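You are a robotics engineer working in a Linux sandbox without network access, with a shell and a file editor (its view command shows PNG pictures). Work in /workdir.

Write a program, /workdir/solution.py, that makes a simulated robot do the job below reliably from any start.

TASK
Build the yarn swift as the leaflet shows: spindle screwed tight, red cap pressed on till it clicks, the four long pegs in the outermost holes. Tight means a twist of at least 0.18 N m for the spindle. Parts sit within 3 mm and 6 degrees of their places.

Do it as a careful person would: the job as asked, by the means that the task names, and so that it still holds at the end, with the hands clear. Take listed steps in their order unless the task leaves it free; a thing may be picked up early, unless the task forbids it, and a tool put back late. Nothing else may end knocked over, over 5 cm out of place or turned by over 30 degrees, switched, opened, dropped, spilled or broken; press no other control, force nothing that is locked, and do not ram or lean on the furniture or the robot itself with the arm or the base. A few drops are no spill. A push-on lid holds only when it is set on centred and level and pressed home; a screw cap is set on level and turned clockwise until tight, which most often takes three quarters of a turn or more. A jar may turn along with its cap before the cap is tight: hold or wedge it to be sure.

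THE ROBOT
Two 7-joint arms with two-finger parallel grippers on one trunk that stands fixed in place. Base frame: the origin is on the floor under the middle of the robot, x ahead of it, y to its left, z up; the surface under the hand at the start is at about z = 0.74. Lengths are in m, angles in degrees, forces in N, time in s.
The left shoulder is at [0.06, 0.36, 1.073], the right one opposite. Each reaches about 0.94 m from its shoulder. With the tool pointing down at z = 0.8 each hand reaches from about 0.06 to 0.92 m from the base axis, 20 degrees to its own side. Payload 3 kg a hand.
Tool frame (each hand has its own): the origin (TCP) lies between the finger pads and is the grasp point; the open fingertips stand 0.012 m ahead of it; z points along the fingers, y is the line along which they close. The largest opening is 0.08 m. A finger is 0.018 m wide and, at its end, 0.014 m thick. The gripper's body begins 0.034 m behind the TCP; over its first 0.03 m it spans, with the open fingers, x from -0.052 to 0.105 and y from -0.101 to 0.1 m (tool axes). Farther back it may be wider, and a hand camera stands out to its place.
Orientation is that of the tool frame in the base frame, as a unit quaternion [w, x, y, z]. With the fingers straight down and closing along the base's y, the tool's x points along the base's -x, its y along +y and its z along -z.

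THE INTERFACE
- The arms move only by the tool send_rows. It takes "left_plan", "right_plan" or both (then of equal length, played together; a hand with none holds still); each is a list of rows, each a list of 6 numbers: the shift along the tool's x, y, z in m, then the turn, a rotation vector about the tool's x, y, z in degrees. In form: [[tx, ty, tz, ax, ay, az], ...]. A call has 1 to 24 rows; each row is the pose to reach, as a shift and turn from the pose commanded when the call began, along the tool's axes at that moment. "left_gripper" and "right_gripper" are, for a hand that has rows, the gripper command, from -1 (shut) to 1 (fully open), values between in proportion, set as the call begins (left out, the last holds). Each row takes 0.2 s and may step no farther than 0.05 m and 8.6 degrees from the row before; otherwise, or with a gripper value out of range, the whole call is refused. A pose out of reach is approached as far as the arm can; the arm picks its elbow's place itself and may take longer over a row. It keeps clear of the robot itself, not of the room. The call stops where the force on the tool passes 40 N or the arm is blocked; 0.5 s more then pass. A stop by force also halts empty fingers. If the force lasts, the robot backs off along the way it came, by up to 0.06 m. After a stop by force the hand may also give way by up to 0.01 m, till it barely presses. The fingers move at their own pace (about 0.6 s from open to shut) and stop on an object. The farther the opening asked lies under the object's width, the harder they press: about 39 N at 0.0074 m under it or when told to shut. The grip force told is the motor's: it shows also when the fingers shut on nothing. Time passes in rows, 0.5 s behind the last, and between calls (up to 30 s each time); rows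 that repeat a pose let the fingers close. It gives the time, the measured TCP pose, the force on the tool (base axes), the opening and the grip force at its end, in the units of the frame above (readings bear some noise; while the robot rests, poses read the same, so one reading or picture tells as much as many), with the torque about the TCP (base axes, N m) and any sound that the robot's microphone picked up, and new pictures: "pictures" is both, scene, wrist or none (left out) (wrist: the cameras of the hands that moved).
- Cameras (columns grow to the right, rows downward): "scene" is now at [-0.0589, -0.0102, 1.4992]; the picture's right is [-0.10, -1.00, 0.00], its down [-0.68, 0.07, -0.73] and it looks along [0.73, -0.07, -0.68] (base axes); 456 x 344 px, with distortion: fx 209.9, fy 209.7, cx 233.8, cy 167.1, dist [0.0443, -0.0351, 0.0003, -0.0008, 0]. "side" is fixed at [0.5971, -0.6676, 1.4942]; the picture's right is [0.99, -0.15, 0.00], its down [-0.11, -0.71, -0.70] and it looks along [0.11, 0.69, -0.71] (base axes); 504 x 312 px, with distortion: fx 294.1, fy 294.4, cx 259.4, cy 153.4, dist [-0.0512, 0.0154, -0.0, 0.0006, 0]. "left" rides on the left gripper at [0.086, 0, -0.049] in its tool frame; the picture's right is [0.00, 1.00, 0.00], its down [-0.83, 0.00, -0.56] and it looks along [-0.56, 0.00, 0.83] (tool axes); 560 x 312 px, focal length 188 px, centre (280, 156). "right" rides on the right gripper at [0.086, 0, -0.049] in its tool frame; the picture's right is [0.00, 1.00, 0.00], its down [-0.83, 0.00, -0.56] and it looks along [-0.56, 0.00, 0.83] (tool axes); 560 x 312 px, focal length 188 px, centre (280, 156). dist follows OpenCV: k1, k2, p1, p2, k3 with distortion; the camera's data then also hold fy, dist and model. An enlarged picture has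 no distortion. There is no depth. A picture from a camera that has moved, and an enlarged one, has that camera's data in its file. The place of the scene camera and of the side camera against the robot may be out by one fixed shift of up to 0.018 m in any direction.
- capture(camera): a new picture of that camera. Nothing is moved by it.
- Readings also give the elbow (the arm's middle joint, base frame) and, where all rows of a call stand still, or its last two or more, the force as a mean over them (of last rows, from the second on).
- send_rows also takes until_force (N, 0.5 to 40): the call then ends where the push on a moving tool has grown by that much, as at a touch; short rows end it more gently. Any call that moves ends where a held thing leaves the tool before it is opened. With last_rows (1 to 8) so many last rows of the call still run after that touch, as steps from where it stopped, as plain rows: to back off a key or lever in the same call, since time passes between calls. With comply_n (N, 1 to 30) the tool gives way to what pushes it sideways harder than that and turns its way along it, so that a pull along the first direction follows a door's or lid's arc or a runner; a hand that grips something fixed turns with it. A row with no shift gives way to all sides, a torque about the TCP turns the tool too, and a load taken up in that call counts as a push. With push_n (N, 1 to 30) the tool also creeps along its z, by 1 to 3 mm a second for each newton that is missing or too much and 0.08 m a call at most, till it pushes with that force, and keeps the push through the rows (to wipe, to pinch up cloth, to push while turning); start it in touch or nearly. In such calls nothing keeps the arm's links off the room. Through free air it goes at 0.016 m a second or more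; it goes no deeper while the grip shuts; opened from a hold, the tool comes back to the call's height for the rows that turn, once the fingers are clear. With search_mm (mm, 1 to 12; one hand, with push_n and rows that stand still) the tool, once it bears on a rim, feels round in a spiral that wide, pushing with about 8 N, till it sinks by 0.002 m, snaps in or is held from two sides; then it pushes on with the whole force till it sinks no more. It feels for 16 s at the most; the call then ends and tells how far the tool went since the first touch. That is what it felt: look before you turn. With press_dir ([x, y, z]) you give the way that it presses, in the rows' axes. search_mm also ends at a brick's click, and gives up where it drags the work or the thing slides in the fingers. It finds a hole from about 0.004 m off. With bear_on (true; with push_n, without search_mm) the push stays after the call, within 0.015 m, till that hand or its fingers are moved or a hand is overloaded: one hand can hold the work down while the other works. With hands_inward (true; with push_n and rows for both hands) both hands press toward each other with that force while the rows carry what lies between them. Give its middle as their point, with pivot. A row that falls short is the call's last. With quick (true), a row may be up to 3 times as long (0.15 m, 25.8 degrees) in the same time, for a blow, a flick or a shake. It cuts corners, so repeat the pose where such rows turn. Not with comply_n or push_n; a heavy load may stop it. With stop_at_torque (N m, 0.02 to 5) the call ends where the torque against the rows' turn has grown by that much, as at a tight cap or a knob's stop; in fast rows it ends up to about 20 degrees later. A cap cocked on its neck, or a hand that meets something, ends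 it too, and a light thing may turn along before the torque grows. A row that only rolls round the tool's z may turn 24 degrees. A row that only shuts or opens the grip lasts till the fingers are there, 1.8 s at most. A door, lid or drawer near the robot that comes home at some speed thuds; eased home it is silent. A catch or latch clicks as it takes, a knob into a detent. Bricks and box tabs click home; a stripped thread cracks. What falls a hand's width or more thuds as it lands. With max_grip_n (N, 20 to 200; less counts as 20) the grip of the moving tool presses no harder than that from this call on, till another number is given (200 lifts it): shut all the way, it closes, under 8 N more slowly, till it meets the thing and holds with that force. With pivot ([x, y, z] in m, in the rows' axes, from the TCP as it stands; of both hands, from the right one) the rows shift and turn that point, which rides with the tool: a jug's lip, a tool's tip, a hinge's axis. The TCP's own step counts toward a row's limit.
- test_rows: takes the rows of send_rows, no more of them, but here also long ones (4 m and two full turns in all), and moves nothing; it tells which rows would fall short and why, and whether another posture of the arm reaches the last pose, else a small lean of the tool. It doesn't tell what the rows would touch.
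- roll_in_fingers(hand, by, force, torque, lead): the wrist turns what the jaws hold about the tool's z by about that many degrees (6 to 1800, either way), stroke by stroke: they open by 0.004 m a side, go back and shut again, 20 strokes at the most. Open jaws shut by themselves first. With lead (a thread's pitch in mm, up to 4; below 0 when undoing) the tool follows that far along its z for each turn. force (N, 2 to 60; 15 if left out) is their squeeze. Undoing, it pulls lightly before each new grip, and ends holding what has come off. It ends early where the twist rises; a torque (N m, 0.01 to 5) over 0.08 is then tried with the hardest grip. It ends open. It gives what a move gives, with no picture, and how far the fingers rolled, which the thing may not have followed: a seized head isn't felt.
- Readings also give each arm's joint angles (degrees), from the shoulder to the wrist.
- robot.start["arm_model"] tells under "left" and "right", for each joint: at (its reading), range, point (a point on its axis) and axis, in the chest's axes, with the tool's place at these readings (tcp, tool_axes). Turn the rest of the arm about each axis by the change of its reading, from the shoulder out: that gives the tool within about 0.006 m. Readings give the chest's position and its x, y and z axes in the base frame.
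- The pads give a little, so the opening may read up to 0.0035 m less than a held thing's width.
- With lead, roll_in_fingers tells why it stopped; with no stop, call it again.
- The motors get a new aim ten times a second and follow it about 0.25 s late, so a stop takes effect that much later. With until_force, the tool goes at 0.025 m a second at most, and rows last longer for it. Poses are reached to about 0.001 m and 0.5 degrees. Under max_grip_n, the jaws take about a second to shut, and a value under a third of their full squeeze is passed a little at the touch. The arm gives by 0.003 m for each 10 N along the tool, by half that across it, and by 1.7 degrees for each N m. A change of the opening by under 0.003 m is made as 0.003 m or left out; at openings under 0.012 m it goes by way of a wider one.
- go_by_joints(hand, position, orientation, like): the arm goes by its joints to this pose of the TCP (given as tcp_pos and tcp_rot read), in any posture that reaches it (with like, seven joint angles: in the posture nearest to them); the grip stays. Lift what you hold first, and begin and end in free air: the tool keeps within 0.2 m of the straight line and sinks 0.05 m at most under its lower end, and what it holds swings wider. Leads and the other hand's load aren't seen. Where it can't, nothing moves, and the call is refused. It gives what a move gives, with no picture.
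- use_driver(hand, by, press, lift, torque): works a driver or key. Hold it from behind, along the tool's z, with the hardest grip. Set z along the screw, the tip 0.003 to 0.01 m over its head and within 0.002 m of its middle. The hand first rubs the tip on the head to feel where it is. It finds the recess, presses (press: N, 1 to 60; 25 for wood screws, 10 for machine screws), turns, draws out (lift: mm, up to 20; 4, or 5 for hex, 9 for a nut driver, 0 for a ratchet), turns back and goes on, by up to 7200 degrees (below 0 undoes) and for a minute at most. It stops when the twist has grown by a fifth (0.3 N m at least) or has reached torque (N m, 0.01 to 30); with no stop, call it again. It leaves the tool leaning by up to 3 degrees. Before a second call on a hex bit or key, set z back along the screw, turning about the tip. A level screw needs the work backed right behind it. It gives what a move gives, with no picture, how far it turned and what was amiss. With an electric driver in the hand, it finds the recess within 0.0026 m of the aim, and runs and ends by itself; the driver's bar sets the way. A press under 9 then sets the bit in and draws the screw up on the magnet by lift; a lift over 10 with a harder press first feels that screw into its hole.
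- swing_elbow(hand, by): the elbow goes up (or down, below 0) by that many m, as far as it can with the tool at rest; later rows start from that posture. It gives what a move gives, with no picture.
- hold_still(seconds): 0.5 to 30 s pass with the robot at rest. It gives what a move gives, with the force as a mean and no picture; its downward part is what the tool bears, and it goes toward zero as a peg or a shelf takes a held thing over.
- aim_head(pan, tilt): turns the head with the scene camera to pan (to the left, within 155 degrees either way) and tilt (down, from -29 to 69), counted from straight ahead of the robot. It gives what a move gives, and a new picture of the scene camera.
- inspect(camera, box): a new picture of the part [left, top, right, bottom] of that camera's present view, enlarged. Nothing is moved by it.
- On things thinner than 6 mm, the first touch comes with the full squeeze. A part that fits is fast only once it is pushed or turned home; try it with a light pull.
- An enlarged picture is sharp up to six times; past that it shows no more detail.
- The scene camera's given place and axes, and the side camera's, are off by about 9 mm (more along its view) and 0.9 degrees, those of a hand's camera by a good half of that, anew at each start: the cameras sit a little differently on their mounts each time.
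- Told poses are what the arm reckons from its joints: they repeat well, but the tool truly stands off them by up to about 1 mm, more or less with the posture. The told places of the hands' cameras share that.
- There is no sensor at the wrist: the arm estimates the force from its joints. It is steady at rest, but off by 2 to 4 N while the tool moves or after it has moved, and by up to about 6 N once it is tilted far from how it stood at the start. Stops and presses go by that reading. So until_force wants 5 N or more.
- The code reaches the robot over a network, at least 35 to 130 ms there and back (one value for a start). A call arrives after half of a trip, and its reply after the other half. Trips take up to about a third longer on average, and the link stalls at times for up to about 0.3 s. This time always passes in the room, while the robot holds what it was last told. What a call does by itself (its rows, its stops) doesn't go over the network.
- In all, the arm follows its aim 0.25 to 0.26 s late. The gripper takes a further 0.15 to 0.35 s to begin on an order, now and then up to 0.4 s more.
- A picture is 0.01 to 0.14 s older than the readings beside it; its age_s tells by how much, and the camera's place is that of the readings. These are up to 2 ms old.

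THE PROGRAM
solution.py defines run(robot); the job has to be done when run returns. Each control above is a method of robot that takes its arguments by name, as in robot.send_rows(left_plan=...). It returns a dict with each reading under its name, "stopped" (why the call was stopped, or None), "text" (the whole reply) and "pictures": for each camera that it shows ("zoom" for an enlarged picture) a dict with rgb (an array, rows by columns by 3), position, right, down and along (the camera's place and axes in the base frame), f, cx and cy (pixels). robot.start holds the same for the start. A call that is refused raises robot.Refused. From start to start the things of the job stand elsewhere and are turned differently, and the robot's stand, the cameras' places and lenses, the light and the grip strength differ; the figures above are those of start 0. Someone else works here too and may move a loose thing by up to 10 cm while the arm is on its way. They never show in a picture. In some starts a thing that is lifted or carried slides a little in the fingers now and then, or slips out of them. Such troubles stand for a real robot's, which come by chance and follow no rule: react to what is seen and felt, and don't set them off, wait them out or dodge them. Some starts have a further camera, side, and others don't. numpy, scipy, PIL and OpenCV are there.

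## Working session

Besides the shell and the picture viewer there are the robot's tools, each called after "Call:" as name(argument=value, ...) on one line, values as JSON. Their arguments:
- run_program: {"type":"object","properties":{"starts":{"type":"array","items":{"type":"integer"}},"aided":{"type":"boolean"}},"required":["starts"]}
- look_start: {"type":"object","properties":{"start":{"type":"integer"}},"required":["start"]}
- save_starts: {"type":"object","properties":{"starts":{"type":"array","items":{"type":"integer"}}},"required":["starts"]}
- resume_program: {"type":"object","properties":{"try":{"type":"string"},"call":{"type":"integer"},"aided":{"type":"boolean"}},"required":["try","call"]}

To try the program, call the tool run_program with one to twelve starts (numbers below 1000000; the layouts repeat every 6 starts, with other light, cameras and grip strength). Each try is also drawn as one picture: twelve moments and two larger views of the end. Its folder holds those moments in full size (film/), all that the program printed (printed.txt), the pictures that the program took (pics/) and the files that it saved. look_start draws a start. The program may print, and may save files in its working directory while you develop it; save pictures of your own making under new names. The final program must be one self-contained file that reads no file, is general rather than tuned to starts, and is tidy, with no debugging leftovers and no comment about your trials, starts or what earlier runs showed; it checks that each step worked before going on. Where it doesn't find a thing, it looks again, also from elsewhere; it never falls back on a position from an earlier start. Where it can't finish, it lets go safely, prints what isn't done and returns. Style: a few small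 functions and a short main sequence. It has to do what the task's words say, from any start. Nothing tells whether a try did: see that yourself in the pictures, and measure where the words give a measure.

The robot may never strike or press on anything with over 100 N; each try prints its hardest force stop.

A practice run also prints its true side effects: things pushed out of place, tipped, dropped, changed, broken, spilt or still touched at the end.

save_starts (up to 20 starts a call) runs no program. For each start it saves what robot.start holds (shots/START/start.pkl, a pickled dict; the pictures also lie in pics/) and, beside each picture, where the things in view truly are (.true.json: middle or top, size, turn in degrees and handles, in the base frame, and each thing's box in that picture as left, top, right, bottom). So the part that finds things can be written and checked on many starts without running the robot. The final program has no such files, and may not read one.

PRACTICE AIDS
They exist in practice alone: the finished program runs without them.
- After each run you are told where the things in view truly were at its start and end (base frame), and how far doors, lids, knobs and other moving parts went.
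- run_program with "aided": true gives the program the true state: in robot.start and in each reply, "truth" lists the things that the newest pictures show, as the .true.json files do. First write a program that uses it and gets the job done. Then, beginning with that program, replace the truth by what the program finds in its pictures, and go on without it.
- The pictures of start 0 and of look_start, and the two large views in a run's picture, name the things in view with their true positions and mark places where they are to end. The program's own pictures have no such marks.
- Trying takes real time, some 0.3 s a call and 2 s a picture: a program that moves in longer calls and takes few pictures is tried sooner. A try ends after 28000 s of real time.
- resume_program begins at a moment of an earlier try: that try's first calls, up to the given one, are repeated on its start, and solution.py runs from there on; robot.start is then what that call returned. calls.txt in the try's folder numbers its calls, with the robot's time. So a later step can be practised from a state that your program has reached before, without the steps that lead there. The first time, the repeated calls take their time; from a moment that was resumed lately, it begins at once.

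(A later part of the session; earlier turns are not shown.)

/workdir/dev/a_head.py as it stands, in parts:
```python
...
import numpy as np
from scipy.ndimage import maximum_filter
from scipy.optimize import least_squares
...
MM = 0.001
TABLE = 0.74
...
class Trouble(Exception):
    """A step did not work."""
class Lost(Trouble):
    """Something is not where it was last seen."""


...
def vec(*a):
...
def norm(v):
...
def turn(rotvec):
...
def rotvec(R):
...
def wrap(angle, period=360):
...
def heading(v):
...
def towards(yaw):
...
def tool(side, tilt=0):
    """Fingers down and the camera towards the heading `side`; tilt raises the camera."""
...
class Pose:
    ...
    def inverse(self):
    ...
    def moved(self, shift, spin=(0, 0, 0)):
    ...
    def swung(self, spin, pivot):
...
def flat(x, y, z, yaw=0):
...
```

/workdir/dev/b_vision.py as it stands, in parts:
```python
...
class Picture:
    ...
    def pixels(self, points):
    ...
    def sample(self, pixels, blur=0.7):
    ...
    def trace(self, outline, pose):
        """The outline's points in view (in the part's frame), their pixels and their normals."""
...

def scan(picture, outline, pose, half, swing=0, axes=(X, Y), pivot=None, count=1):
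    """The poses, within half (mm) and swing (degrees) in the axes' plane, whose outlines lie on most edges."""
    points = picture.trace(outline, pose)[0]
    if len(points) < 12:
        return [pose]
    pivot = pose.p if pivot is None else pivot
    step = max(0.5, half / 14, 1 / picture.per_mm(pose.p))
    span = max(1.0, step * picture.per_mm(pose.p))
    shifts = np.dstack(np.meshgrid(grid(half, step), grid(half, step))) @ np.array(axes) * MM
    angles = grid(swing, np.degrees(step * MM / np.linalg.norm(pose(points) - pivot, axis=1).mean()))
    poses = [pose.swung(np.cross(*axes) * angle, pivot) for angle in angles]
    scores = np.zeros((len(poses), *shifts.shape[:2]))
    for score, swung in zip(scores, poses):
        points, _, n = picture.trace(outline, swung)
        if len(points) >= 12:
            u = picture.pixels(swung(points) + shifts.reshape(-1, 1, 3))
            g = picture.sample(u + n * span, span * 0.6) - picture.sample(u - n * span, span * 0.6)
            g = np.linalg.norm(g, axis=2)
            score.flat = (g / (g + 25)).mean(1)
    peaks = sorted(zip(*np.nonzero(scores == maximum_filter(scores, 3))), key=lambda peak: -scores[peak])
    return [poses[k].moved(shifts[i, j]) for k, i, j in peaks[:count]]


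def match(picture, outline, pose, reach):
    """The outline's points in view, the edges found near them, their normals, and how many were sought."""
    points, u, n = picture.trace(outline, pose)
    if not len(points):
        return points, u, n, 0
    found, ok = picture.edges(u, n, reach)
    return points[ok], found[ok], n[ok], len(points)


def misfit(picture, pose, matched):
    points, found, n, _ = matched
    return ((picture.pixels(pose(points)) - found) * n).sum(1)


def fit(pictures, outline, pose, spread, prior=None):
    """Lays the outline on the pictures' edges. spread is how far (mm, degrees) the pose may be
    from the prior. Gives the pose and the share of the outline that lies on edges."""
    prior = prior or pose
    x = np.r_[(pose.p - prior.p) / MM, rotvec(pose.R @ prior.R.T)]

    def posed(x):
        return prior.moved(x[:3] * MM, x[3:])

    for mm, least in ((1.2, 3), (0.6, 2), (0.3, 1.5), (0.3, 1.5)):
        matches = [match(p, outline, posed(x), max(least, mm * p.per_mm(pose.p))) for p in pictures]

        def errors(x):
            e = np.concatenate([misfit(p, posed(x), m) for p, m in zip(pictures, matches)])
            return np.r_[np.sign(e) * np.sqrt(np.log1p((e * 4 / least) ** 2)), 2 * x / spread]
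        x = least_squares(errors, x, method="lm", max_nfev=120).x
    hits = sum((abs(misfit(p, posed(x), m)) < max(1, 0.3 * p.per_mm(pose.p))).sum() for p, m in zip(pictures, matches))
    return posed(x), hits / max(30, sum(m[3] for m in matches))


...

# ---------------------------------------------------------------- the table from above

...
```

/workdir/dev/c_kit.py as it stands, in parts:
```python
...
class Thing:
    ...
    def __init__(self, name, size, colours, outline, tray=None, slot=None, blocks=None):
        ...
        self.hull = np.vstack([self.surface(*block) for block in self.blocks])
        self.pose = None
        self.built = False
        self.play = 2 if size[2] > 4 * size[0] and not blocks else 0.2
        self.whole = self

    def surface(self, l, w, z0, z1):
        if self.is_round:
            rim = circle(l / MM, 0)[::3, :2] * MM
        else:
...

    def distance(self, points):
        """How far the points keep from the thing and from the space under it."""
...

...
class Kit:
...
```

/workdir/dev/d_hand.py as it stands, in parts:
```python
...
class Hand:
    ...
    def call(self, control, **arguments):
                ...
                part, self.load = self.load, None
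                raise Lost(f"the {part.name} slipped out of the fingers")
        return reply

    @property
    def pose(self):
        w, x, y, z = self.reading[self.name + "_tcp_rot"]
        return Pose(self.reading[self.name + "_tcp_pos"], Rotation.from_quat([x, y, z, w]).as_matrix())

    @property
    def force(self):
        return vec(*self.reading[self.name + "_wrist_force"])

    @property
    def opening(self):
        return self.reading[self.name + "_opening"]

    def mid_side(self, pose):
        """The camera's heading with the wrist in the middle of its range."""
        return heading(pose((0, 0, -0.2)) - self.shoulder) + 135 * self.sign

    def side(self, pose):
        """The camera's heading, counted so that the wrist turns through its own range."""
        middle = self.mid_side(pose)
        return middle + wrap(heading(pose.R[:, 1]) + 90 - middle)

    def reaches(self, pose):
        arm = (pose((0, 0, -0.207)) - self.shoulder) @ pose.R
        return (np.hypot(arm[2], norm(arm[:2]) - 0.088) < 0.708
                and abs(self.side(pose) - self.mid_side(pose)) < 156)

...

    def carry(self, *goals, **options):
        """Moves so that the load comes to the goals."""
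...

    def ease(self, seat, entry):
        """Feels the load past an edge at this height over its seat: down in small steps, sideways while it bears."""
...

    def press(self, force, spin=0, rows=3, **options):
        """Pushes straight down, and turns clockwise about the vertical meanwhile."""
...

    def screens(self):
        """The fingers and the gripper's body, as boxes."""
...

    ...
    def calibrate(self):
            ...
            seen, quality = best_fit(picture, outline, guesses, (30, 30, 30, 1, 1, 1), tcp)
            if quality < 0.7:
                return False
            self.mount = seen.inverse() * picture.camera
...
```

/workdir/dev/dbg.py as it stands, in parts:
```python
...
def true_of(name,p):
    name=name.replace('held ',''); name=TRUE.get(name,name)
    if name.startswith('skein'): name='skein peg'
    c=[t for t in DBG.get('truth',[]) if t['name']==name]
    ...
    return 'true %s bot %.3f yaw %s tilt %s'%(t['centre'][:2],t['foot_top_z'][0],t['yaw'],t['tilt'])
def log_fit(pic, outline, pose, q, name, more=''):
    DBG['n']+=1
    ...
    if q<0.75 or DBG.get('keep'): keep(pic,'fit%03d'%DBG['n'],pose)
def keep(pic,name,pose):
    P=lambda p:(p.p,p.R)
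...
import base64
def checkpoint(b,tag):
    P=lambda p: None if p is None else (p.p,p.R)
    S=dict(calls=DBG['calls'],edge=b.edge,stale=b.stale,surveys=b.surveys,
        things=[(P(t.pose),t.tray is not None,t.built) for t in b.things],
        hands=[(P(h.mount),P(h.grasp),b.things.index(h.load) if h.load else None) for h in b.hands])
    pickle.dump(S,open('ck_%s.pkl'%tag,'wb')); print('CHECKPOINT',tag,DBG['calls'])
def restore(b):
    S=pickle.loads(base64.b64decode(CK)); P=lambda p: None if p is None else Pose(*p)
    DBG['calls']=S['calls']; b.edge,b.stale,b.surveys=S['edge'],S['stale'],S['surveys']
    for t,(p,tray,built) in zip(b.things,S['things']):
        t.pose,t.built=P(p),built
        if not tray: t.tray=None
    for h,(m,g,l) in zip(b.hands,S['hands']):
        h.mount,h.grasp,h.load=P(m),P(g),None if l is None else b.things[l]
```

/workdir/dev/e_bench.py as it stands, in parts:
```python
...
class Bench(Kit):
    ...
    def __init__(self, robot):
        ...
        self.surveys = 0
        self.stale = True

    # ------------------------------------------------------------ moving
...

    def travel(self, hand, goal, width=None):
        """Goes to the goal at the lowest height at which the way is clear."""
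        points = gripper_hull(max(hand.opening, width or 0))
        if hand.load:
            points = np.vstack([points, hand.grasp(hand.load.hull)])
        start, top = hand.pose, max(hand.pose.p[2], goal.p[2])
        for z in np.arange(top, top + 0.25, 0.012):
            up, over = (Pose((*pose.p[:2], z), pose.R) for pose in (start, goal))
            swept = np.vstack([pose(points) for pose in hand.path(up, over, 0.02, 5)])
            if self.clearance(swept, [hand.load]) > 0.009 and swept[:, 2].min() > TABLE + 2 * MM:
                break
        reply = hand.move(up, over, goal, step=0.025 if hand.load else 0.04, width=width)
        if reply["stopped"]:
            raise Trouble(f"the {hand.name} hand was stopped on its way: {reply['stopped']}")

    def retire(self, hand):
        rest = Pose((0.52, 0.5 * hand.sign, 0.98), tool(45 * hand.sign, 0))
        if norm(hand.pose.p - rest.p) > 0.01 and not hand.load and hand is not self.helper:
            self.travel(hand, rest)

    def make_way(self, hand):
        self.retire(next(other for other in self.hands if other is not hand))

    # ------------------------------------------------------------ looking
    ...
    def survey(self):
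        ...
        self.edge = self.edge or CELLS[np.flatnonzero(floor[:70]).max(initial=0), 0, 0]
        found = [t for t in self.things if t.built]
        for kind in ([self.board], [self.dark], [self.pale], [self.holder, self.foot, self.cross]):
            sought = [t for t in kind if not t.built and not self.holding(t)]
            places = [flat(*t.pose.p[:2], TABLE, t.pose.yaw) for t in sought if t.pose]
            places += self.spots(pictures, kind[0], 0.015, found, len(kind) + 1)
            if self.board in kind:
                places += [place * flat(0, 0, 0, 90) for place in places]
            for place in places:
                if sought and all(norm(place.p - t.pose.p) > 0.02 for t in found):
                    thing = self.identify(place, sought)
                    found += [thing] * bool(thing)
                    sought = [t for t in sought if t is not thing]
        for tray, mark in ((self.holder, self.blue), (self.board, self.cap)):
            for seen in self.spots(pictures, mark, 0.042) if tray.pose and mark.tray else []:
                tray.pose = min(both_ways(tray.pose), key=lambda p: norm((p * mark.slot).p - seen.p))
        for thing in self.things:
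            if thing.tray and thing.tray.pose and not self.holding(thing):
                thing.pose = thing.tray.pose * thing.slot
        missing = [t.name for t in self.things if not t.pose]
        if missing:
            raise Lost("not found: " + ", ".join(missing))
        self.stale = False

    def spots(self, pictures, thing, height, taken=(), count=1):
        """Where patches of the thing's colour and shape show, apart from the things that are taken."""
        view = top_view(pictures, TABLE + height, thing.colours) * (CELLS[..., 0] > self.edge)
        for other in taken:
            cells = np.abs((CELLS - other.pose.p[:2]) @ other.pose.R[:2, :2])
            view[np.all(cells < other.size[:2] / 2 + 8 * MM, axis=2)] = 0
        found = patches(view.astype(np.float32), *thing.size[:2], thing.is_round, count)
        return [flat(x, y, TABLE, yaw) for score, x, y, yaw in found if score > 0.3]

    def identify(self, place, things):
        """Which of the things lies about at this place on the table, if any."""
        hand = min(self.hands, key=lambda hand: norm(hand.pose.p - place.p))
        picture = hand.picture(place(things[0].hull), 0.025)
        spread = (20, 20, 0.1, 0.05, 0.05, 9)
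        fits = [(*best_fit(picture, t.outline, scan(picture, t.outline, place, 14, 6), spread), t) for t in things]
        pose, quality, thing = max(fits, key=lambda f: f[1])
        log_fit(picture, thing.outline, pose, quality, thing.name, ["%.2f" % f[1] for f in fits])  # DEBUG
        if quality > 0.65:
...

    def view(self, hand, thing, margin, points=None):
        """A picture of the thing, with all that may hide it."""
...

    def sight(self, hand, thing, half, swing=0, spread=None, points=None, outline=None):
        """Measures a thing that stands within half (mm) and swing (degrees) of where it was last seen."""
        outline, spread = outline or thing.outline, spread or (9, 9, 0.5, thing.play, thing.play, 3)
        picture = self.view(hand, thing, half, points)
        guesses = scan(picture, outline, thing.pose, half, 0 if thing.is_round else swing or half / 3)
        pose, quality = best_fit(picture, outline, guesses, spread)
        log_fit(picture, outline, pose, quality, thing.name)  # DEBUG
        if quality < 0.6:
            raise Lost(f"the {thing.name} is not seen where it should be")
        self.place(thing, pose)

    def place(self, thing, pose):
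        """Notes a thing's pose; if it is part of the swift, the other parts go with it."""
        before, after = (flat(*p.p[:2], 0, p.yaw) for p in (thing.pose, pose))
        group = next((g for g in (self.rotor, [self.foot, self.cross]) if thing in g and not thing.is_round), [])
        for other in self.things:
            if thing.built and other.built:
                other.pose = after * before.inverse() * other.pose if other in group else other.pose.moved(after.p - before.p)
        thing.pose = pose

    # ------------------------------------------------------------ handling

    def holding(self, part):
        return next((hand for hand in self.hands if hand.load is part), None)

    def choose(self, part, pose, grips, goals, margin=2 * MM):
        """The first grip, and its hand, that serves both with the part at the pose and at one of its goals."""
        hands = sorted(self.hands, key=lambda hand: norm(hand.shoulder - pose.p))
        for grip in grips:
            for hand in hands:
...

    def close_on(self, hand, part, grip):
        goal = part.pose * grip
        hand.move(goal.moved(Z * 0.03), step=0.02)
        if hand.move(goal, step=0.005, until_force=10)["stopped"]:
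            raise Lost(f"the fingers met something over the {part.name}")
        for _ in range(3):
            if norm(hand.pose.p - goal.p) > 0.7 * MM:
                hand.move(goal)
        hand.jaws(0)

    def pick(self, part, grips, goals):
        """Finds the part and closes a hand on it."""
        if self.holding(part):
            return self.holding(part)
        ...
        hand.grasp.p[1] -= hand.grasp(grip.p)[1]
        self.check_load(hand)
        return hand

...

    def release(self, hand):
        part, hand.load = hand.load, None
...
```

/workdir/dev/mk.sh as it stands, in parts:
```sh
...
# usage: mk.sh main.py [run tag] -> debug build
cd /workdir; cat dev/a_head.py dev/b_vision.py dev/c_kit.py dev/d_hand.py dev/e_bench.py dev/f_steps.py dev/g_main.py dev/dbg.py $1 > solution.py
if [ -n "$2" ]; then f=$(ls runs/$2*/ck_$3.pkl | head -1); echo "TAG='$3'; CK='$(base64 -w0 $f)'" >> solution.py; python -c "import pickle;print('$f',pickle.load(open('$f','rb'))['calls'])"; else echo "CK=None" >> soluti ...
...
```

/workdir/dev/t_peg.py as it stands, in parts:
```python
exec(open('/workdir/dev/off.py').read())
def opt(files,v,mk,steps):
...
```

```bash
cd /workdir; python - <<'EOF'
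def sub(p,a,b,n=1):
    s=open(p).read(); assert s.count(a)>=1,(p,a); open(p,'w').write(s.replace(a,b) if n==0 else s.replace(a,b,n))
s=open('dev/b_vision.py').read()
a=s.index('def match('); b=s.index('# ---------------------------------------------------------------- the table from above')
s=s[:a]+'''def match(picture, outline, pose, reach):
    """The outline's points in view, the edges found near them, their normals, and whether each was found."""
    points, u, n = picture.trace(outline, pose)
    found, ok = picture.edges(u, n, reach) if len(points) else (u, np.zeros(0, bool))
    return points, found, n, ok


def fit(picture, outline, pose, spread, prior=None):
    """Lays the outline on the picture's edges; spread is how far (mm, degrees) the pose may be from the prior.
    Gives the pose and the share of the outline that lies on edges, in the direction where it is least."""
    prior, scale = prior or pose, picture.per_mm(pose.p)
    x = np.r_[(pose.p - prior.p) / MM, rotvec(pose.R @ prior.R.T)]

    def misfit(x):
        return ((picture.pixels(prior.moved(x[:3] * MM, x[3:])(points)) - found) * n).sum(1)

    def errors(x):
        e = misfit(x)[ok]
        return np.r_[np.sign(e) * np.sqrt(np.log1p((e * 4 / least) ** 2)), 2 * x / spread]

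    for mm, least in ((1.2, 3), (0.6, 2), (0.3, 1.5), (0.3, 1.5)):
        points, found, n, ok = match(picture, outline, prior.moved(x[:3] * MM, x[3:]), max(least, mm * scale))
        x = least_squares(errors, x, method="lm", max_nfev=120).x
    hits = n[ok & (abs(misfit(x)) < max(1, 0.3 * scale))]
    DBG['old'] = len(hits) / max(30, len(n))  # DEBUG
    return prior.moved(x[:3] * MM, x[3:]), eigh(hits.T @ hits, n.T @ n + np.eye(2), eigvals_only=True)[0]


def best_fit(picture, outline, guesses, spread, prior=None):
    return max((fit(picture, outline, guess, vec(*spread), prior) for guess in guesses), key=lambda found: found[1])


'''+s[b:]
open('dev/b_vision.py','w').write(s)
sub('dev/a_head.py','from scipy.ndimage','from scipy.linalg import eigh\nfrom scipy.ndimage')
EOF
cat > dev/t_held.py <<'EOF'
exec(open('dev/off.py').read())
import time,collections
K=Kit(); by={t.name.replace(' ',''):t for t in K.things}
def terr(part,pose):
    name=TRUE.get(part.name,part.name); name='skein peg' if name.startswith('skein') else name
    c=[t for t in DBG['truth'] if t['name']==name]
    if not c: return np.nan
    mid=pose(Z*part.size[2]/2)
    return min(norm(vec(*t['centre'])-mid) for t in c)/MM
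res=collections.defaultdict(list); rng=np.random.default_rng(0)
for f in sorted(glob.glob('runs/048*/held*.pkl')):
    part=by[f.split('_')[-1][:-4]]
    pic,pose,DBG['truth']=unkeep(f)
    p,q=best_fit(pic,part.outline,scan(pic,part.outline,pose,2,0,pic.tcp.R.T[[0,2]]),[3]*6); old=DBG['old']; e=terr(part,p)
    ax=pose.R[:,2] if part.is_round else pose.R[:,0]
    bad=[]
    for d in (-12,7,15):
        pb,qb=best_fit(pic,part.outline,scan(pic,part.outline,pose.moved(ax*d*MM),2,0,pic.tcp.R.T[[0,2]]),[3]*6)
        if terr(part,pb)>4: bad.append((qb,DBG['old']))
    res[part.name[:9]+(' low' if pose.p[2]<0.7735 and (part.is_round and abs(pose.p[1])>0.22) else '')].append((q,old,e,bad,f))
for k,v in sorted(res.items()):
    g=[x for x in v if x[2]<4]; B=np.array([b for x in v for b in x[3]])
    print('%-14s n=%d good q new %s old %s | err %s | bad new %s old %s'%(k,len(g),np.percentile([x[0] for x in g],[0,10,50]).round(2),np.percentile([x[1] for x in g],[0,10,50]).round(2),np.percentile([x[2] for x in g],[50,100]).round(1),np.percentile(B[:,0],[50,90,100]).round(2),np.percentile(B[:,1],[50,90,100]).round(2)))
    for x in v:
        if not x[2]<4: print('      off',x[4][5:],'%.2f %.2f %.1f'%x[:3])
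EOF
time python dev/t_held.py
```

```text
bearing w      n=7 good q new [0.73 0.73 0.75] old [0.78 0.79 0.83] | err [1.3 1.4] | bad new [0.24 0.31 0.37] old [0.27 0.35 0.42]
bearing w low  n=7 good q new [0.85 0.86 0.89] old [0.89 0.89 0.94] | err [0.9 1.7] | bad new [0.3  0.42 0.43] old [0.34 0.53 0.56]
cross foo      n=19 good q new [0.62 0.92 0.94] old [0.74 0.98 1.  ] | err [0.8 2.4] | bad new [0.24 0.43 0.66] old [0.75 0.79 0.81]
      off 048_start6/held020_crossfoot.pkl 0.07 0.78 58.0
      off 048_start6/held024_crossfoot.pkl 0.17 0.82 31.1
dark arm       n=31 good q new [0.82 0.93 0.98] old [0.93 0.98 1.  ] | err [0.8 1.8] | bad new [0.22 0.35 0.39] old [0.6  0.66 0.74]
      off 048_start13/held013_darkarm.pkl 0.32 0.41 7.1
pale arm       n=31 good q new [0.9  0.97 0.97] old [0.97 0.99 1.  ] | err [0.8 1.3] | bad new [0.31 0.47 0.66] old [0.7  0.78 0.82]
      off 048_start12/held063_palearm.pkl 0.68 0.74 4.0
red cap        n=7 good q new [0.61 0.64 0.89] old [0.81 0.81 0.98] | err [1.4 1.7] | bad new [0.17 0.25 0.34] old [0.28 0.34 0.41]
red cap low    n=6 good q new [0.76 0.76 0.82] old [0.91 0.92 0.95] | err [2.1 2.5] | bad new [0.2  0.4  0.43] old [0.26 0.49 0.5 ]
skein peg      n=23 good q new [0.66 0.74 0.85] old [0.8  0.86 0.92] | err [1.  2.6] | bad new [0.25 0.37 0.71] old [0.62 0.7  0.83]
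      off 048_start10/held101_skeinpeg3.pkl 0.10 0.20 30.1
      off 048_start12/held098_skeinpeg3.pkl 0.21 0.53 23.1
      off 048_start16/held102_skeinpeg3.pkl 0.13 0.21 29.8
skein peg low  n=23 good q new [0.31 0.41 0.79] old [0.49 0.55 0.86] | err [1.4 3. ] | bad new [0.2  0.43 0.55] old [0.62 0.73 0.82]
spacer ri      n=8 good q new [0.71 0.72 0.74] old [0.76 0.8  0.82] | err [2.1 2.4] | bad new [0.27 0.38 0.45] old [0.34 0.48 0.53]
spacer ri low  n=7 good q new [0.65 0.69 0.75] old [0.7  0.73 0.8 ] | err [1.5 1.8] | bad new [0.21 0.35 0.61] old [0.28 0.41 0.68]
spindle        n=10 good q new [0.73 0.73 0.76] old [0.83 0.84 0.87] | err [1.3 3.2] | bad new [0.38 0.52 0.56] old [0.52 0.72 0.73]
spindle low    n=8 good q new [0.55 0.56 0.67] old [0.67 0.69 0.75] | err [0.9 2. ] | bad new [0.39 0.54 0.61] old [0.55 0.74 0.79]
swift foo      n=15 good q new [0.64 0.76 0.97] old [0.78 0.87 0.99] | err [0.8 1.2] | bad new [0.32 0.44 0.56] old [0.53 0.62 0.7 ]
      off 048_start12/held017_swiftfoot.pkl 0.30 0.48 8.3
top washe      n=7 good q new [0.59 0.61 0.67] old [0.74 0.75 0.79] | err [1.7 2. ] | bad new [0.24 0.38 0.49] old [0.26 0.44 0.56]
top washe low  n=7 good q new [0.73 0.74 0.77] old [0.83 0.86 0.88] | err [2.  2.2] | bad new [0.24 0.49 0.55] old [0.29 0.57 0.61]
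yarn end       n=7 good q new [0.73 0.78 0.86] old [0.82 0.86 0.92] | err [0.9 1.4] | bad new [0.12 0.28 0.32] old [0.26 0.37 0.45]
yarn end  low  n=5 good q new [0.8  0.81 0.86] old [0.88 0.89 0.93] | err [0.5 1.6] | bad new [0.15 0.29 0.33] old [0.31 0.44 0.5 ]
real	0m27.896s
user	0m27.898s
sys	0m0.100s
```

```bash
cd /workdir; cat > dev/t_ik.py <<'EOF'
exec(open('dev/off.py').read())
s=pickle.load(open('shots/0/start.pkl','rb'))
def make(name):
    m=s['arm_model'][name]; P=np.array(m['point'])+(0,0,1.073); A=np.array(m['axis']); q0=np.array(m['at']); lim=np.array(m['range'])
    T0=Pose(vec(*m['tcp'])+(0,0,1.073),np.array(m['tool_axes']).T)
    def fk(q):
        T=T0
        for i in range(6,-1,-1): T=T.swung(A[i]/norm(A[i])*(q[i]-q0[i]),P[i])
        return T
    def ik(G,q):
        def e(x):
            T=fk(x); return np.r_[(T.p-G.p)*1000,rotvec(T.R@G.R.T)*3,(x-q)*0.01]
        r=least_squares(e,np.clip(q,lim[:,0]+3,lim[:,1]-3),bounds=(lim[:,0]+2,lim[:,1]-2),max_nfev=25); return r.x,norm(r.fun[:6])
    return q0,ik
b=bench(0)
for name,H,spots in (('left',b.hands[1],[(0.68,0.19,0.885),(0.68,0.055,0.84),(0.68,-0.02,0.81)]),('right',b.hands[0],[(0.68,-0.02,0.81)])):
    q0,ik=make(name)
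    for p in spots:
        print(name,p,'dir %.0f'%heading(vec(*p)-H.shoulder))
        for side in range(-120,121,30):
            side=side*H.sign
            q=q0*(1,1,1,1,1,1,0)+(0,0,0,0,0,0,-170 if name=='left' else -100)
            q,_=ik(Pose(vec(*p)+Z*0.08,tool(45*H.sign if name=='left' else 0,0)),q); worst=0
            for G in H.path(Pose(vec(*p)+Z*0.08,tool(45*H.sign if name=='left' else 0,0)),Pose(p,tool(side,70)),0.1,20):
                q,e=ik(G,q); worst=max(worst,e)
            print('   side %4d rel %4.0f worst %5.1f end %5.1f'%(side,H.side(G)-H.mid_side(G),worst,e),q.round(), H.reaches(G))
EOF
python dev/t_ik.py
```

```text
left (0.68, 0.19, 0.885) dir -15
   side -120 rel  106 worst  10.5 end   0.0 [-22.  58.  31.  77.  33.  88.  52.] True
   side  -90 rel  133 worst   0.0 end   0.0 [ 12.  39. -14. 103.  84.  81.  39.] True
   side  -60 rel  166 worst   0.0 end   0.0 [ 19.  30. -15. 120. 114.  60.  34.] False
   side  -30 rel -156 worst  38.9 end  38.9 [ -42.   56.   49.  127.  -30.  -31. -207.] True
   side    0 rel -114 worst   0.0 end   0.0 [  40.   28.  -22.  123. -154.   37.   -4.] True
   side   30 rel  -75 worst   0.0 end   0.0 [ 65.  39. -44. 118. -97.  35. -27.] True
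   side   60 rel  -43 worst   0.0 end   0.0 [ 59.  44. -33. 104. -58.  60. -46.] True
   side   90 rel  -15 worst   0.0 end   0.0 [ 48.  57. -24.  76. -38.  91. -49.] True
   side  120 rel   10 worst  15.2 end  15.2 [ 39.  84. -44.  27.  -5. 125. -52.] False
left (0.68, 0.055, 0.84) dir -26
   side -120 rel  116 worst  31.0 end   0.0 [-18.  72.  46.  72.  22.  74.  61.] True
   side  -90 rel  146 worst  18.3 end   0.0 [-25.  60.  48. 100.  52.  39.  49.] True
   side  -60 rel -180 worst   5.2 end   0.0 [ -34.   81.   53.  108.  -60.  -20. -207.] False
   side  -30 rel -140 worst  54.2 end  54.2 [ -12.   56.   38.  115.  -10.  -31. -207.] True
   side    0 rel -100 worst   0.0 end   0.0 [  70.   50.  -43.  106. -132.   26.   -0.] True
   side   30 rel  -64 worst   0.0 end   0.0 [ 76.  57. -47. 103. -66.  34. -41.] True
   side   60 rel  -33 worst   0.0 end   0.0 [ 63.  61. -31.  80. -44.  70. -52.] True
   side   90 rel   -7 worst  11.7 end  11.7 [ 52.  89. -42.  26. -14. 110. -60.] False
   side  120 rel   18 worst  65.0 end  65.0 [ 47.  84. -40.  27.   0. 117. -43.] False
left (0.68, -0.02, 0.81) dir -32
   side -120 rel  122 worst  49.9 end   0.0 [-15.  87.  60.  62.   4.  70.  70.] True
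   side  -90 rel  152 worst  36.3 end   0.0 [-21.  72.  55.  93.  41.  29.  55.] True
   side  -60 rel -173 worst   8.5 end   0.0 [ -19.   81.   47.   98.  -54.  -26. -204.] False
   side  -30 rel -133 worst  49.7 end  49.7 [  84.   86.  -63.  105.    0.  -31. -109.] True
   side    0 rel  -94 worst   0.0 end   0.0 [  79.   66.  -53.   94. -111.   15.   -4.] True
   side   30 rel  -59 worst   0.0 end   0.0 [ 74.  64. -41.  90. -57.  41. -48.] True
   side   60 rel  -29 worst   0.0 end   0.0 [ 58.  74. -23.  55. -43.  83. -56.] True
   side   90 rel   -3 worst  46.1 end  46.1 [ 58.  92. -52.  27.  -2. 103. -58.] False
   side  120 rel   22 worst  96.3 end  96.3 [ 50.  84. -35.  27.   0. 110. -37.] False
right (0.68, -0.02, 0.81) dir 29
   side  120 rel -119 worst  49.2 end   0.0 [-17.  81.  52.  67.  13.  72.  65.] True
   side   90 rel -149 worst  36.9 end   0.0 [-25.  70.  54.  97.  42.  32.  53.] True
   side   60 rel  176 worst   0.0 end   0.0 [ -22.   79.   43.   99.  -64.  -28. -194.] False
   side   30 rel  137 worst  57.2 end  57.2 [  -2.   58.   33.  109.   -4.  -31. -207.] True
   side    0 rel   97 worst   0.0 end   0.0 [  60.   50.  -30.  102. -127.   32.  -10.] True
   side  -30 rel   61 worst   0.0 end   0.0 [ 65.  56. -31.  95. -74.  45. -40.] True
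   side  -60 rel   31 worst   0.0 end   0.0 [ 57.  67. -22.  68. -47.  77. -51.] True
   side  -90 rel    5 worst  29.2 end  29.2 [ 55.  91. -46.  27.  -8. 105. -58.] False
   side -120 rel  -20 worst  80.5 end  80.5 [ 48.  85. -37.  27.   0. 113. -39.] False
```

```bash
cd /workdir; python - <<'EOF'
def sub(p,a,b,n=1):
    s=open(p).read(); assert s.count(a)>=1,(p,a); open(p,'w').write(s.replace(a,b) if n==0 else s.replace(a,b,n))
def between(p,a,b,new):
    s=open(p).read(); i=s.index(a); j=s.index(b,i) if b else len(s); open(p,'w').write(s[:i]+new+s[j:])
sub('dev/a_head.py','''    """Something is not where it was last seen."""
''','''    """A thing is not where it was last seen."""

    def __init__(self, thing, how):
        super().__init__(f"the {thing.name} {how}")
        thing.whole.astray = True
''')
# vision
between('dev/b_vision.py','def scan(','def match(','''def scan(picture, outline, pose, half, swing=0, axes=(X, Y), pivot=None, count=1):
    """The poses, within half (mm) and swing (degrees) in the axes' plane, whose outlines lie on most edges."""
    points = pose(picture.trace(outline, pose)[0])
    if len(points) < 12:
        return [pose]
    pivot, scale = points.mean(0) if pivot is None else pivot, picture.per_mm(points.mean(0))
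    step = max(0.5, half / 14, 1 / scale)
    span, arc = max(1.0, step * scale), np.degrees(step * MM / np.linalg.norm(points - pivot, axis=1).mean())
    shifts = np.dstack(np.meshgrid(grid(half, step), grid(half, step))) @ np.array(axes) * MM
    poses = [pose.swung(np.cross(*axes) * angle, pivot) for angle in grid(swing, arc)]
    scores = np.zeros((len(poses), *shifts.shape[:2]))
    for score, swung in zip(scores, poses):
        points, _, n = picture.trace(outline, swung)
        if len(points) >= 12:
            u = picture.pixels(swung(points) + shifts.reshape(-1, 1, 3))
            g = picture.sample(u + n * span, span * 0.6) - picture.sample(u - n * span, span * 0.6)
            g = np.linalg.norm(g, axis=2)
            weights = (n @ np.linalg.inv(n.T @ n + len(n) / 20 * np.eye(2)) * n).sum(1)
            score.flat = (g / (g + 25)) @ weights
    peaks = sorted(zip(*np.nonzero(scores == maximum_filter(scores, 3))), key=lambda peak: -scores[peak])
    found = [poses[k].moved(shifts[i, j]) for k, i, j in peaks[:count]]
    if half > 15:
        return [scan(picture, outline, p, 2 * step, min(swing, 2 * arc), axes, pivot)[0] for p in found]
    return found


''')
sub('dev/b_vision.py','''    return prior.moved(x[:3] * MM, x[3:]), eigh(hits.T @ hits, n.T @ n + np.eye(2), eigvals_only=True)[0]''',
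'''    share = eigh(hits.T @ hits, n.T @ n + np.eye(2), eigvals_only=True)[0]
    return prior.moved(x[:3] * MM, x[3:]), share * min(1, len(n) / 30)''')
# kit
between('dev/c_kit.py','        self.pose = None','    def surface','''        self.play = 2 if size[2] > 4 * size[0] and not blocks else 0.2
        self.whole = self
        self.pose = self.seat = None
        self.built = self.astray = False

''')
between('dev/c_kit.py','    def distance','    def screens','''    @property
    def middle(self):
        return self.pose(Z * self.size[2] / 2)

    def gaps(self, points):
        """For each block, how far the points lie beside it and over it."""
        x, y, z = self.pose.inverse()(points).T
        return [(np.hypot(x, y) - l if self.is_round else np.maximum(abs(x) - l, abs(y) - w), z - top)
                for l, w, _, top in self.blocks]

    def distance(self, points):
        """How far the points keep from the thing and from the space under it."""
        return min(np.maximum(beside, over).min() for beside, over in self.gaps(points))

    def rests(self, place):
        """The ways in which it may lie about a place on the table."""
        length, radius = self.size[2], self.blocks[:, 0].max()
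        if not self.is_round or length < radius:
            return [place]
        lying = Pose((-length / 2, 0, radius), turn(Y * 90))
        if length > 3 * radius:
            return [place * lying, place * flat(0, 0, 0, 180) * lying]
        inverted = Pose(Z * length, turn(Y * 180))
        return [place, place * inverted] + [place * flat(0, 0, 0, yaw) * lying for yaw in range(0, 360, 20)]

''')
# hand
sub('dev/d_hand.py','''raise Lost(f"the {part.name} slipped out of the fingers")''','''raise Lost(part, "slipped out of the fingers")''')
between('dev/d_hand.py','    def ease(','    def press(','''    def ease(self, seat, edges, stop=0):
        """Feels the load down to `stop` over its seat, in small steps past the edges at these heights;
        where it bears, it tries again a little to the side. Gives whether it got there."""
        self.carry(seat.moved(Z * (edges[0] + 2.5 * MM)), step=2 * MM, until_force=8)
        free, tries = self.force[2], 0
        log = []  # DEBUG
        for _ in range(80):
            height, bears = self.load.pose.p[2] - seat.p[2], self.force[2] - free > 4.5 + 0.3 * tries
            log.append("%.1f:%.0f%s" % (height / MM, self.force[2] - free, "*" * int(bears)))  # DEBUG
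            tries += bears
            if height < stop + (3 if bears else 0.8) * MM or tries > 12:
                break
            step = 1.5 if bears else -0.8 if any(abs(height - edge) < 3 * MM for edge in edges) else -2
            aside = 0.3 * np.sqrt(tries)
            shift = Z * max(stop, height + step * MM) + towards(137 * tries) * aside * MM
            self.carry(seat.moved(shift, Z * aside * (-1) ** tries))
        print("   eased", tries, *log)  # DEBUG
        return height < stop + 3 * MM

    def straighten(self):
        """Brings the elbow back over the shoulder where it has wandered; the hand has to be in free air."""
        joints = vec(*self.reading[self.name + "_joint angles"])
        if abs(joints[2]) > 25:
            self.call("go_by_joints", hand=self.name, position=self.reading[self.name + "_tcp_pos"],
                      orientation=self.reading[self.name + "_tcp_rot"], like=(joints * (0, 0, 0, 1, 0, 1, 1)).tolist())

''')
sub('dev/d_hand.py','''            if quality < 0.7:
''','''            print("   calibrate %.2f" % quality)  # DEBUG
            if quality < 0.55:
''')
# bench
between('dev/e_bench.py','    def travel(','    def make_way','''    def travel(self, hand, goal, width=None):
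        """Goes to the goal at the lowest height at which the way is clear, even if a round load slides down."""
        points = gripper_hull(max(hand.opening, width or 0))
        if hand.load:
            sag = Z * 0.02 * (hand.load.is_round and hand.load.pose.lean < 30)
            points = np.vstack([points, hand.grasp(hand.load.hull), hand.grasp(hand.load.hull - sag)])
        start, top = hand.pose, max(hand.pose.p[2], goal.p[2])
        for z in np.arange(top, top + 0.25, 0.012):
            up, over = (Pose((*pose.p[:2], z), pose.R) for pose in (start, goal))
            swept = np.vstack([pose(points) for pose in hand.path(up, over, 0.02, 5)])
            if self.clearance(swept, [hand.load]) > 0.009 and swept[:, 2].min() > TABLE + 2 * MM:
                break
        stopped = hand.move(up, over, step=0.025 if hand.load else 0.04, width=width)["stopped"]
        if stopped or z > goal.p[2] and hand.move(goal, step=0.01 if goal.p[2] < 0.97 else 0.04)["stopped"]:
            raise Trouble(f"the {hand.name} hand was stopped on its way")

    def retire(self, hand):
        rest = Pose((0.52, 0.5 * hand.sign, 0.98), tool(45 * hand.sign, 0))
        if norm(hand.pose.p - rest.p) > 0.01 and hand is not self.helper:
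            self.travel(hand, rest)
            hand.straighten()

''')
between('dev/e_bench.py','        found = [t for t in self.things if t.built]','    def view(','''        found = [t for t in self.things if t.built]
        for kind in ([self.board], [self.dark], [self.pale], [self.holder, self.foot, self.cross]):
            sought = [t for t in kind if not t.built and not self.holding(t)]
            places = [flat(*t.pose.p[:2], TABLE, t.pose.yaw) for t in sought if t.pose]
            places += self.spots(pictures, kind[0], 0.015, found, len(kind) + 1)
            if self.board in kind:
                places += [place * flat(0, 0, 0, 90) for place in places]
            for place in places:
                if sought and all(norm(place.p - t.pose.p) > 0.02 for t in found):
                    thing = self.identify(place, sought)
                    found += [thing] * bool(thing)
                    sought = [t for t in sought if t is not thing]
        for tray, mark in ((self.holder, self.blue), (self.board, self.cap)):
            for seen in self.spots(pictures, mark, 0.042) if tray.pose and not mark.pose else []:
                tray.pose = min(both_ways(tray.pose), key=lambda p: norm((p * mark.slot).p - seen.p))
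        for thing in self.things:
            if thing.tray and thing.tray.pose and not (thing.astray or self.holding(thing)):
                thing.pose = thing.tray.pose * thing.slot
        missing = [t.name for t in self.things if not t.pose]
        if missing:
            raise Trouble("not found: " + ", ".join(missing))

    def spots(self, pictures, thing, height, taken=(), count=1, lying=False):
        """Where patches of the thing's colour and shape show, apart from the things that are taken."""
        view = top_view(pictures, TABLE + height, thing.colours) * (CELLS[..., 0] > self.edge)
        for other in taken:
            cells = np.abs((CELLS - other.pose.p[:2]) @ other.pose.R[:2, :2])
            view[np.all(cells < other.size[:2] / 2 + 8 * MM, axis=2)] = 0
        shape = (thing.size[2], max(thing.size[1], 0.014), False) if lying else (*thing.size[:2], thing.is_round)
        found = patches(view.astype(np.float32), *shape, count)
        return [flat(x, y, TABLE, yaw) for score, x, y, yaw in found if score > 0.3]

    def identify(self, place, things):
        """Which of the things lies about at this place on the table, if any."""
        hand = min(self.hands, key=lambda hand: norm(hand.pose.p - place.p))
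        picture = hand.picture(place(things[0].hull), 0.03)
        spread = (20, 20, 0.1, 0.05, 0.05, 9)
        fits = [(*best_fit(picture, t.outline, scan(picture, t.outline, place, 40, 6, count=3), spread), t) for t in things]
        pose, quality, thing = max(fits, key=lambda f: f[1])
        log_fit(picture, thing.outline, pose, quality, thing.name, ["%.2f" % f[1] for f in fits], prior=place)  # DEBUG
        if quality > 0.5:
            thing.pose = min(both_ways(pose), key=lambda p: abs(wrap(p.yaw - (thing.pose or pose).yaw)))
            thing.astray = False
            return thing

    def settle(self, part, pose):
        """Where the part would come to rest on whatever lies under this pose."""
        middle = Z * part.size[2] / 2
        under = [t for t in self.things if t is not part and t.distance(pose(part.hull)) < 0.03]

        def dropped(roll, pitch):
            swung = pose.swung(roll * towards(along) + pitch * towards(along + 90), pose(middle))
            points = swung(part.hull)
            room = [over[beside < 0].min(initial=1) for t in under for beside, over in t.gaps(points)]
            return swung.moved(-Z * min(room + [points[:, 2].min() - TABLE]))

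        along = heading(pose.R[:, 2] if pose.lean > 45 else pose.R[:, 0])
        return min((dropped(r, p) for r in grid(18, 6) for p in grid(24, 1)), key=lambda p: p(middle)[2])

    def find(self, thing):
        """Looks from above, and from two more places, for a thing that fell or was knocked."""
        last, slot = thing.middle, thing.tray and thing.tray.pose * thing.slot
        hand = min(self.hands, key=lambda hand: norm(hand.shoulder - last))
        taken = [t for t in self.things if t.colours == thing.colours and t is not thing and not thing.built]
        self.make_way(hand)
        for x, y in ((-0.1, 0), (-0.04, 0.12), (-0.14, -0.08)):
            above = (np.clip(last[0] + x, 0.5, 0.72), np.clip(last[1] + y * hand.sign, -0.55, 0.55), 1.0)
            self.travel(hand, Pose(above, tool(0, 38)), None if hand.load else 0.08)
            height = thing.pose.p[2] + thing.size[2] - TABLE if thing.built else 0.015
            spots = self.spots([hand.picture()], thing, height, taken, 5, thing.size[2] > 2 * thing.size[0])
            choices = [[pose] for pose in (slot, thing.pose if thing.built else thing.seat) if pose]
            for spot in sorted(spots, key=lambda spot: norm(spot.p - last)):
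                rests = [spot.moved(Z * (thing.pose.p[2] - TABLE))] if thing.built else thing.rests(spot)
                settled = [] if thing.built else [self.settle(thing, pose) for pose in rests]
                choices.append(rests + [a for a, b in zip(settled, rests) if norm(a.p - b.p) > 2 * MM])
            for poses in choices:
                picture = self.view(hand, thing, 25, poses[0](thing.hull))
                guesses = [g for pose in poses for g in scan(picture, thing.outline, pose, 16, 8, count=2)]
                pose, quality = best_fit(picture, thing.outline, guesses, (9, 9, 2, 2, 2, 3))
                log_fit(picture, thing.outline, pose, quality, thing.name, "find", prior=poses[0])  # DEBUG
                if quality > 0.55:
                    self.place(thing, pose if thing.is_round else min(both_ways(pose), key=lambda p: abs(wrap(p.yaw - thing.pose.yaw))))
                    thing.tray = thing.tray if poses[0] is slot else None
                    return
        thing.pose = slot or thing.pose

''')
between('dev/e_bench.py','    def sight(','    # ------------------------------------------------------------ handling','''    def sight(self, hand, thing, half, swing=0, spread=None, points=None, outline=None):
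        """Measures a thing that stands within half (mm) and swing (degrees) of where it was last seen."""
        outline, askew = outline or thing.outline, thing.pose.lean > 3
        spread = spread or ((9, 9, 2, 3, 3, 3) if askew else (9, 9, 0.5, thing.play, thing.play, 3))
        picture = self.view(hand, thing, half, points)
        guesses = scan(picture, outline, thing.pose, half, 0 if thing.is_round and not askew else swing or half / 3)
        pose, quality = best_fit(picture, outline, guesses, spread)
        log_fit(picture, outline, pose, quality, thing.name, prior=thing.pose)  # DEBUG
        if quality < 0.45:
            raise Lost(thing, "is not seen where it should be")
        self.place(thing, pose)

    def place(self, thing, pose):
        """Notes a thing's pose; if it is part of the swift, the other parts go with it."""
        hub, was, whole = self.foot.pose.p, thing.pose, thing.whole
        shift, spin = (pose.p - was.p) * (1, 1, 0), wrap(pose.yaw - was.yaw) * (not thing.is_round)
        if norm((was.p - hub)[:2]) > 0.05:
            shift, spin = 0, wrap(heading(pose.p - hub) - heading(was.p - hub))
        group = self.rotor if whole in self.rotor else [self.foot, self.cross]
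        for other in self.things:
            if whole.built and other.built:
                other.pose = other.pose.swung(Z * spin * (other in group), hub).moved(shift)
        thing.pose = pose

''')
sub('dev/e_bench.py','''        hands = sorted(self.hands, key=lambda hand: norm(hand.shoulder - pose.p))
''','''        hands = sorted(set(self.hands) - {self.helper}, key=lambda hand: norm(hand.shoulder - pose.p))
''')
between('dev/e_bench.py','    def close_on(','    def pick(','''    def close_on(self, hand, part, grip):
        goal = part.pose * grip
        hand.move(goal.moved(Z * 0.03), step=0.01)
        free = hand.force[2]
        for _ in range(4):
            if hand.move(goal, step=0.005, until_force=10)["stopped"] or hand.force[2] - free > 7:
                hand.rise(0.03, step=0.01)
                raise Lost(part, "cannot be reached: the hand meets something")
            if norm(hand.pose.p - goal.p) < 0.7 * MM:
                break
        hand.jaws(0)

''')
between('dev/e_bench.py','        self.check_load(hand)\n        return hand','    def release(','''        hand.feel_load()
        return hand

    def check_load(self, hand):
        """Measures anew how the load sits in the fingers; it may have slid or swung between them."""
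        def measure(picture, pose, half, swing):
            guesses = scan(picture, part.outline, pose, half, swing, hand.pose.R.T[[0, 2]], hand.pose.p, 1 + half // 5)
            return best_fit(picture, part.outline, guesses, [3] * 6)

        hand.feel_load()
        part = hand.load
        picture = self.view(hand, part, 2)
        pose, quality = measure(picture, part.pose, 2, 0)
        log_fit(picture, part.outline, pose, quality, "held " + part.name, prior=part.pose)  # DEBUG
        if quality < 0.8:
            picture = self.view(hand, part, 30)
            for half, swing in ((10, 10), (24, 2), (40, 24)):
                other = measure(picture, part.pose, half, swing)
                if other[1] > quality + 0.1:
                    pose, quality = other
                    log_fit(picture, part.outline, pose, quality, "held " + part.name, "wide", prior=part.pose)  # DEBUG
        if quality < 0.5:
            raise Trouble(f"the {part.name} is not seen in the fingers")
        hand.grasp, part.pose = hand.pose.inverse() * pose, pose

''')
sub('dev/d_hand.py','''    def carry(self''','''    def feel_load(self):
        if not -4 * MM < self.opening - self.load.size[1] < 2 * MM:
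            part, self.load = self.load, None
            self.jaws(self.opening + 0.012)
            raise Lost(part, "is not in the fingers")

    def carry(self''')
sub('dev/e_bench.py','''        self.stale = True
''','')
between('dev/dbg.py','def log_fit','def keep','''def log_fit(pic, outline, pose, q, name, *more, prior=None):
    DBG['n']+=1
    print('  fit %d %s q=%.2f %s %s'%(DBG['n'],name,q,show(pose),true_of(name,pose.p)),*more)
    im=draw(pic,outline,pose,1); cv2.putText(im,"%s %.2f"%(name,q),(63,13),0,0.45,(0,255,255),1)
    cv2.imwrite('fit%03d.jpg'%DBG['n'],im)
    if q<0.7 or more or DBG.get('keep'): keep(pic,'fit%03d'%DBG['n'],prior or pose)
''')
between('dev/dbg.py','def checkpoint',None,'''def checkpoint(b,tag):
    P=lambda p: None if p is None else (p.p,p.R)
    S=dict(calls=DBG['calls'],edge=b.edge,surveys=b.surveys,sounds=b.sounds,
        things=[(P(t.pose),t.tray is not None,t.built) for t in b.things],more=[(P(t.seat),t.astray) for t in b.things],
        hands=[(P(h.mount),P(h.grasp),b.things.index(h.load) if h.load else None) for h in b.hands])
    pickle.dump(S,open('ck_%s.pkl'%tag,'wb')); print('CHECKPOINT',tag,DBG['calls'])
def restore(b):
    S=pickle.loads(base64.b64decode(CK)); P=lambda p: None if p is None else Pose(*p)
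    DBG['calls']=S['calls']; b.edge,b.surveys=S['edge'],S['surveys']; b.sounds+=S.get('sounds',[])
    for t,(p,tray,built) in zip(b.things,S['things']):
        t.pose,t.built=P(p),built
        if not tray: t.tray=None
    for t,(p,a) in zip(b.things,S.get('more',[])): t.seat,t.astray=P(p),a
    for h,(m,g,l) in zip(b.hands,S['hands']):
        h.mount,h.grasp,h.load=P(m),P(g),None if l is None else b.things[l]
''')
EOF
sed -n '/def overlook/,/found = \[t/p' dev/e_bench.py | head -40
```

```text
    def overlook(self, hand):
        """Takes the hand high over the table, to another place each time."""
        x, y = ((0.57, 0.22), (0.6, 0.36), (0.54, 0.14))[self.surveys % 3]
        self.travel(hand, Pose((x, y * hand.sign, 1.04), tool(0, 38)), None if hand.load else 0.08)

    def prepare(self):
        for hand in self.hands:
            hand.rise(max(0.0, 1.0 - hand.pose.p[2]))
            for self.surveys in range(3):
                self.overlook(hand)
                if hand.calibrate():
                    break
            else:
                raise Trouble(f"the {hand.name} camera does not see its fingers")
        self.surveys = 0

    def survey(self):
        """Looks over the whole table and notes where the trays and the loose bars lie."""
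        for hand in self.hands:
            self.overlook(hand)
        self.surveys += 1
        pictures = [hand.picture() for hand in self.hands]
        floor = top_view(pictures, TABLE, ("table", "white"))[:, 80:-80].mean(1) < 0.3
        self.edge = self.edge or CELLS[np.flatnonzero(floor[:70]).max(initial=0), 0, 0]
        found = [t for t in self.things if t.built]
```

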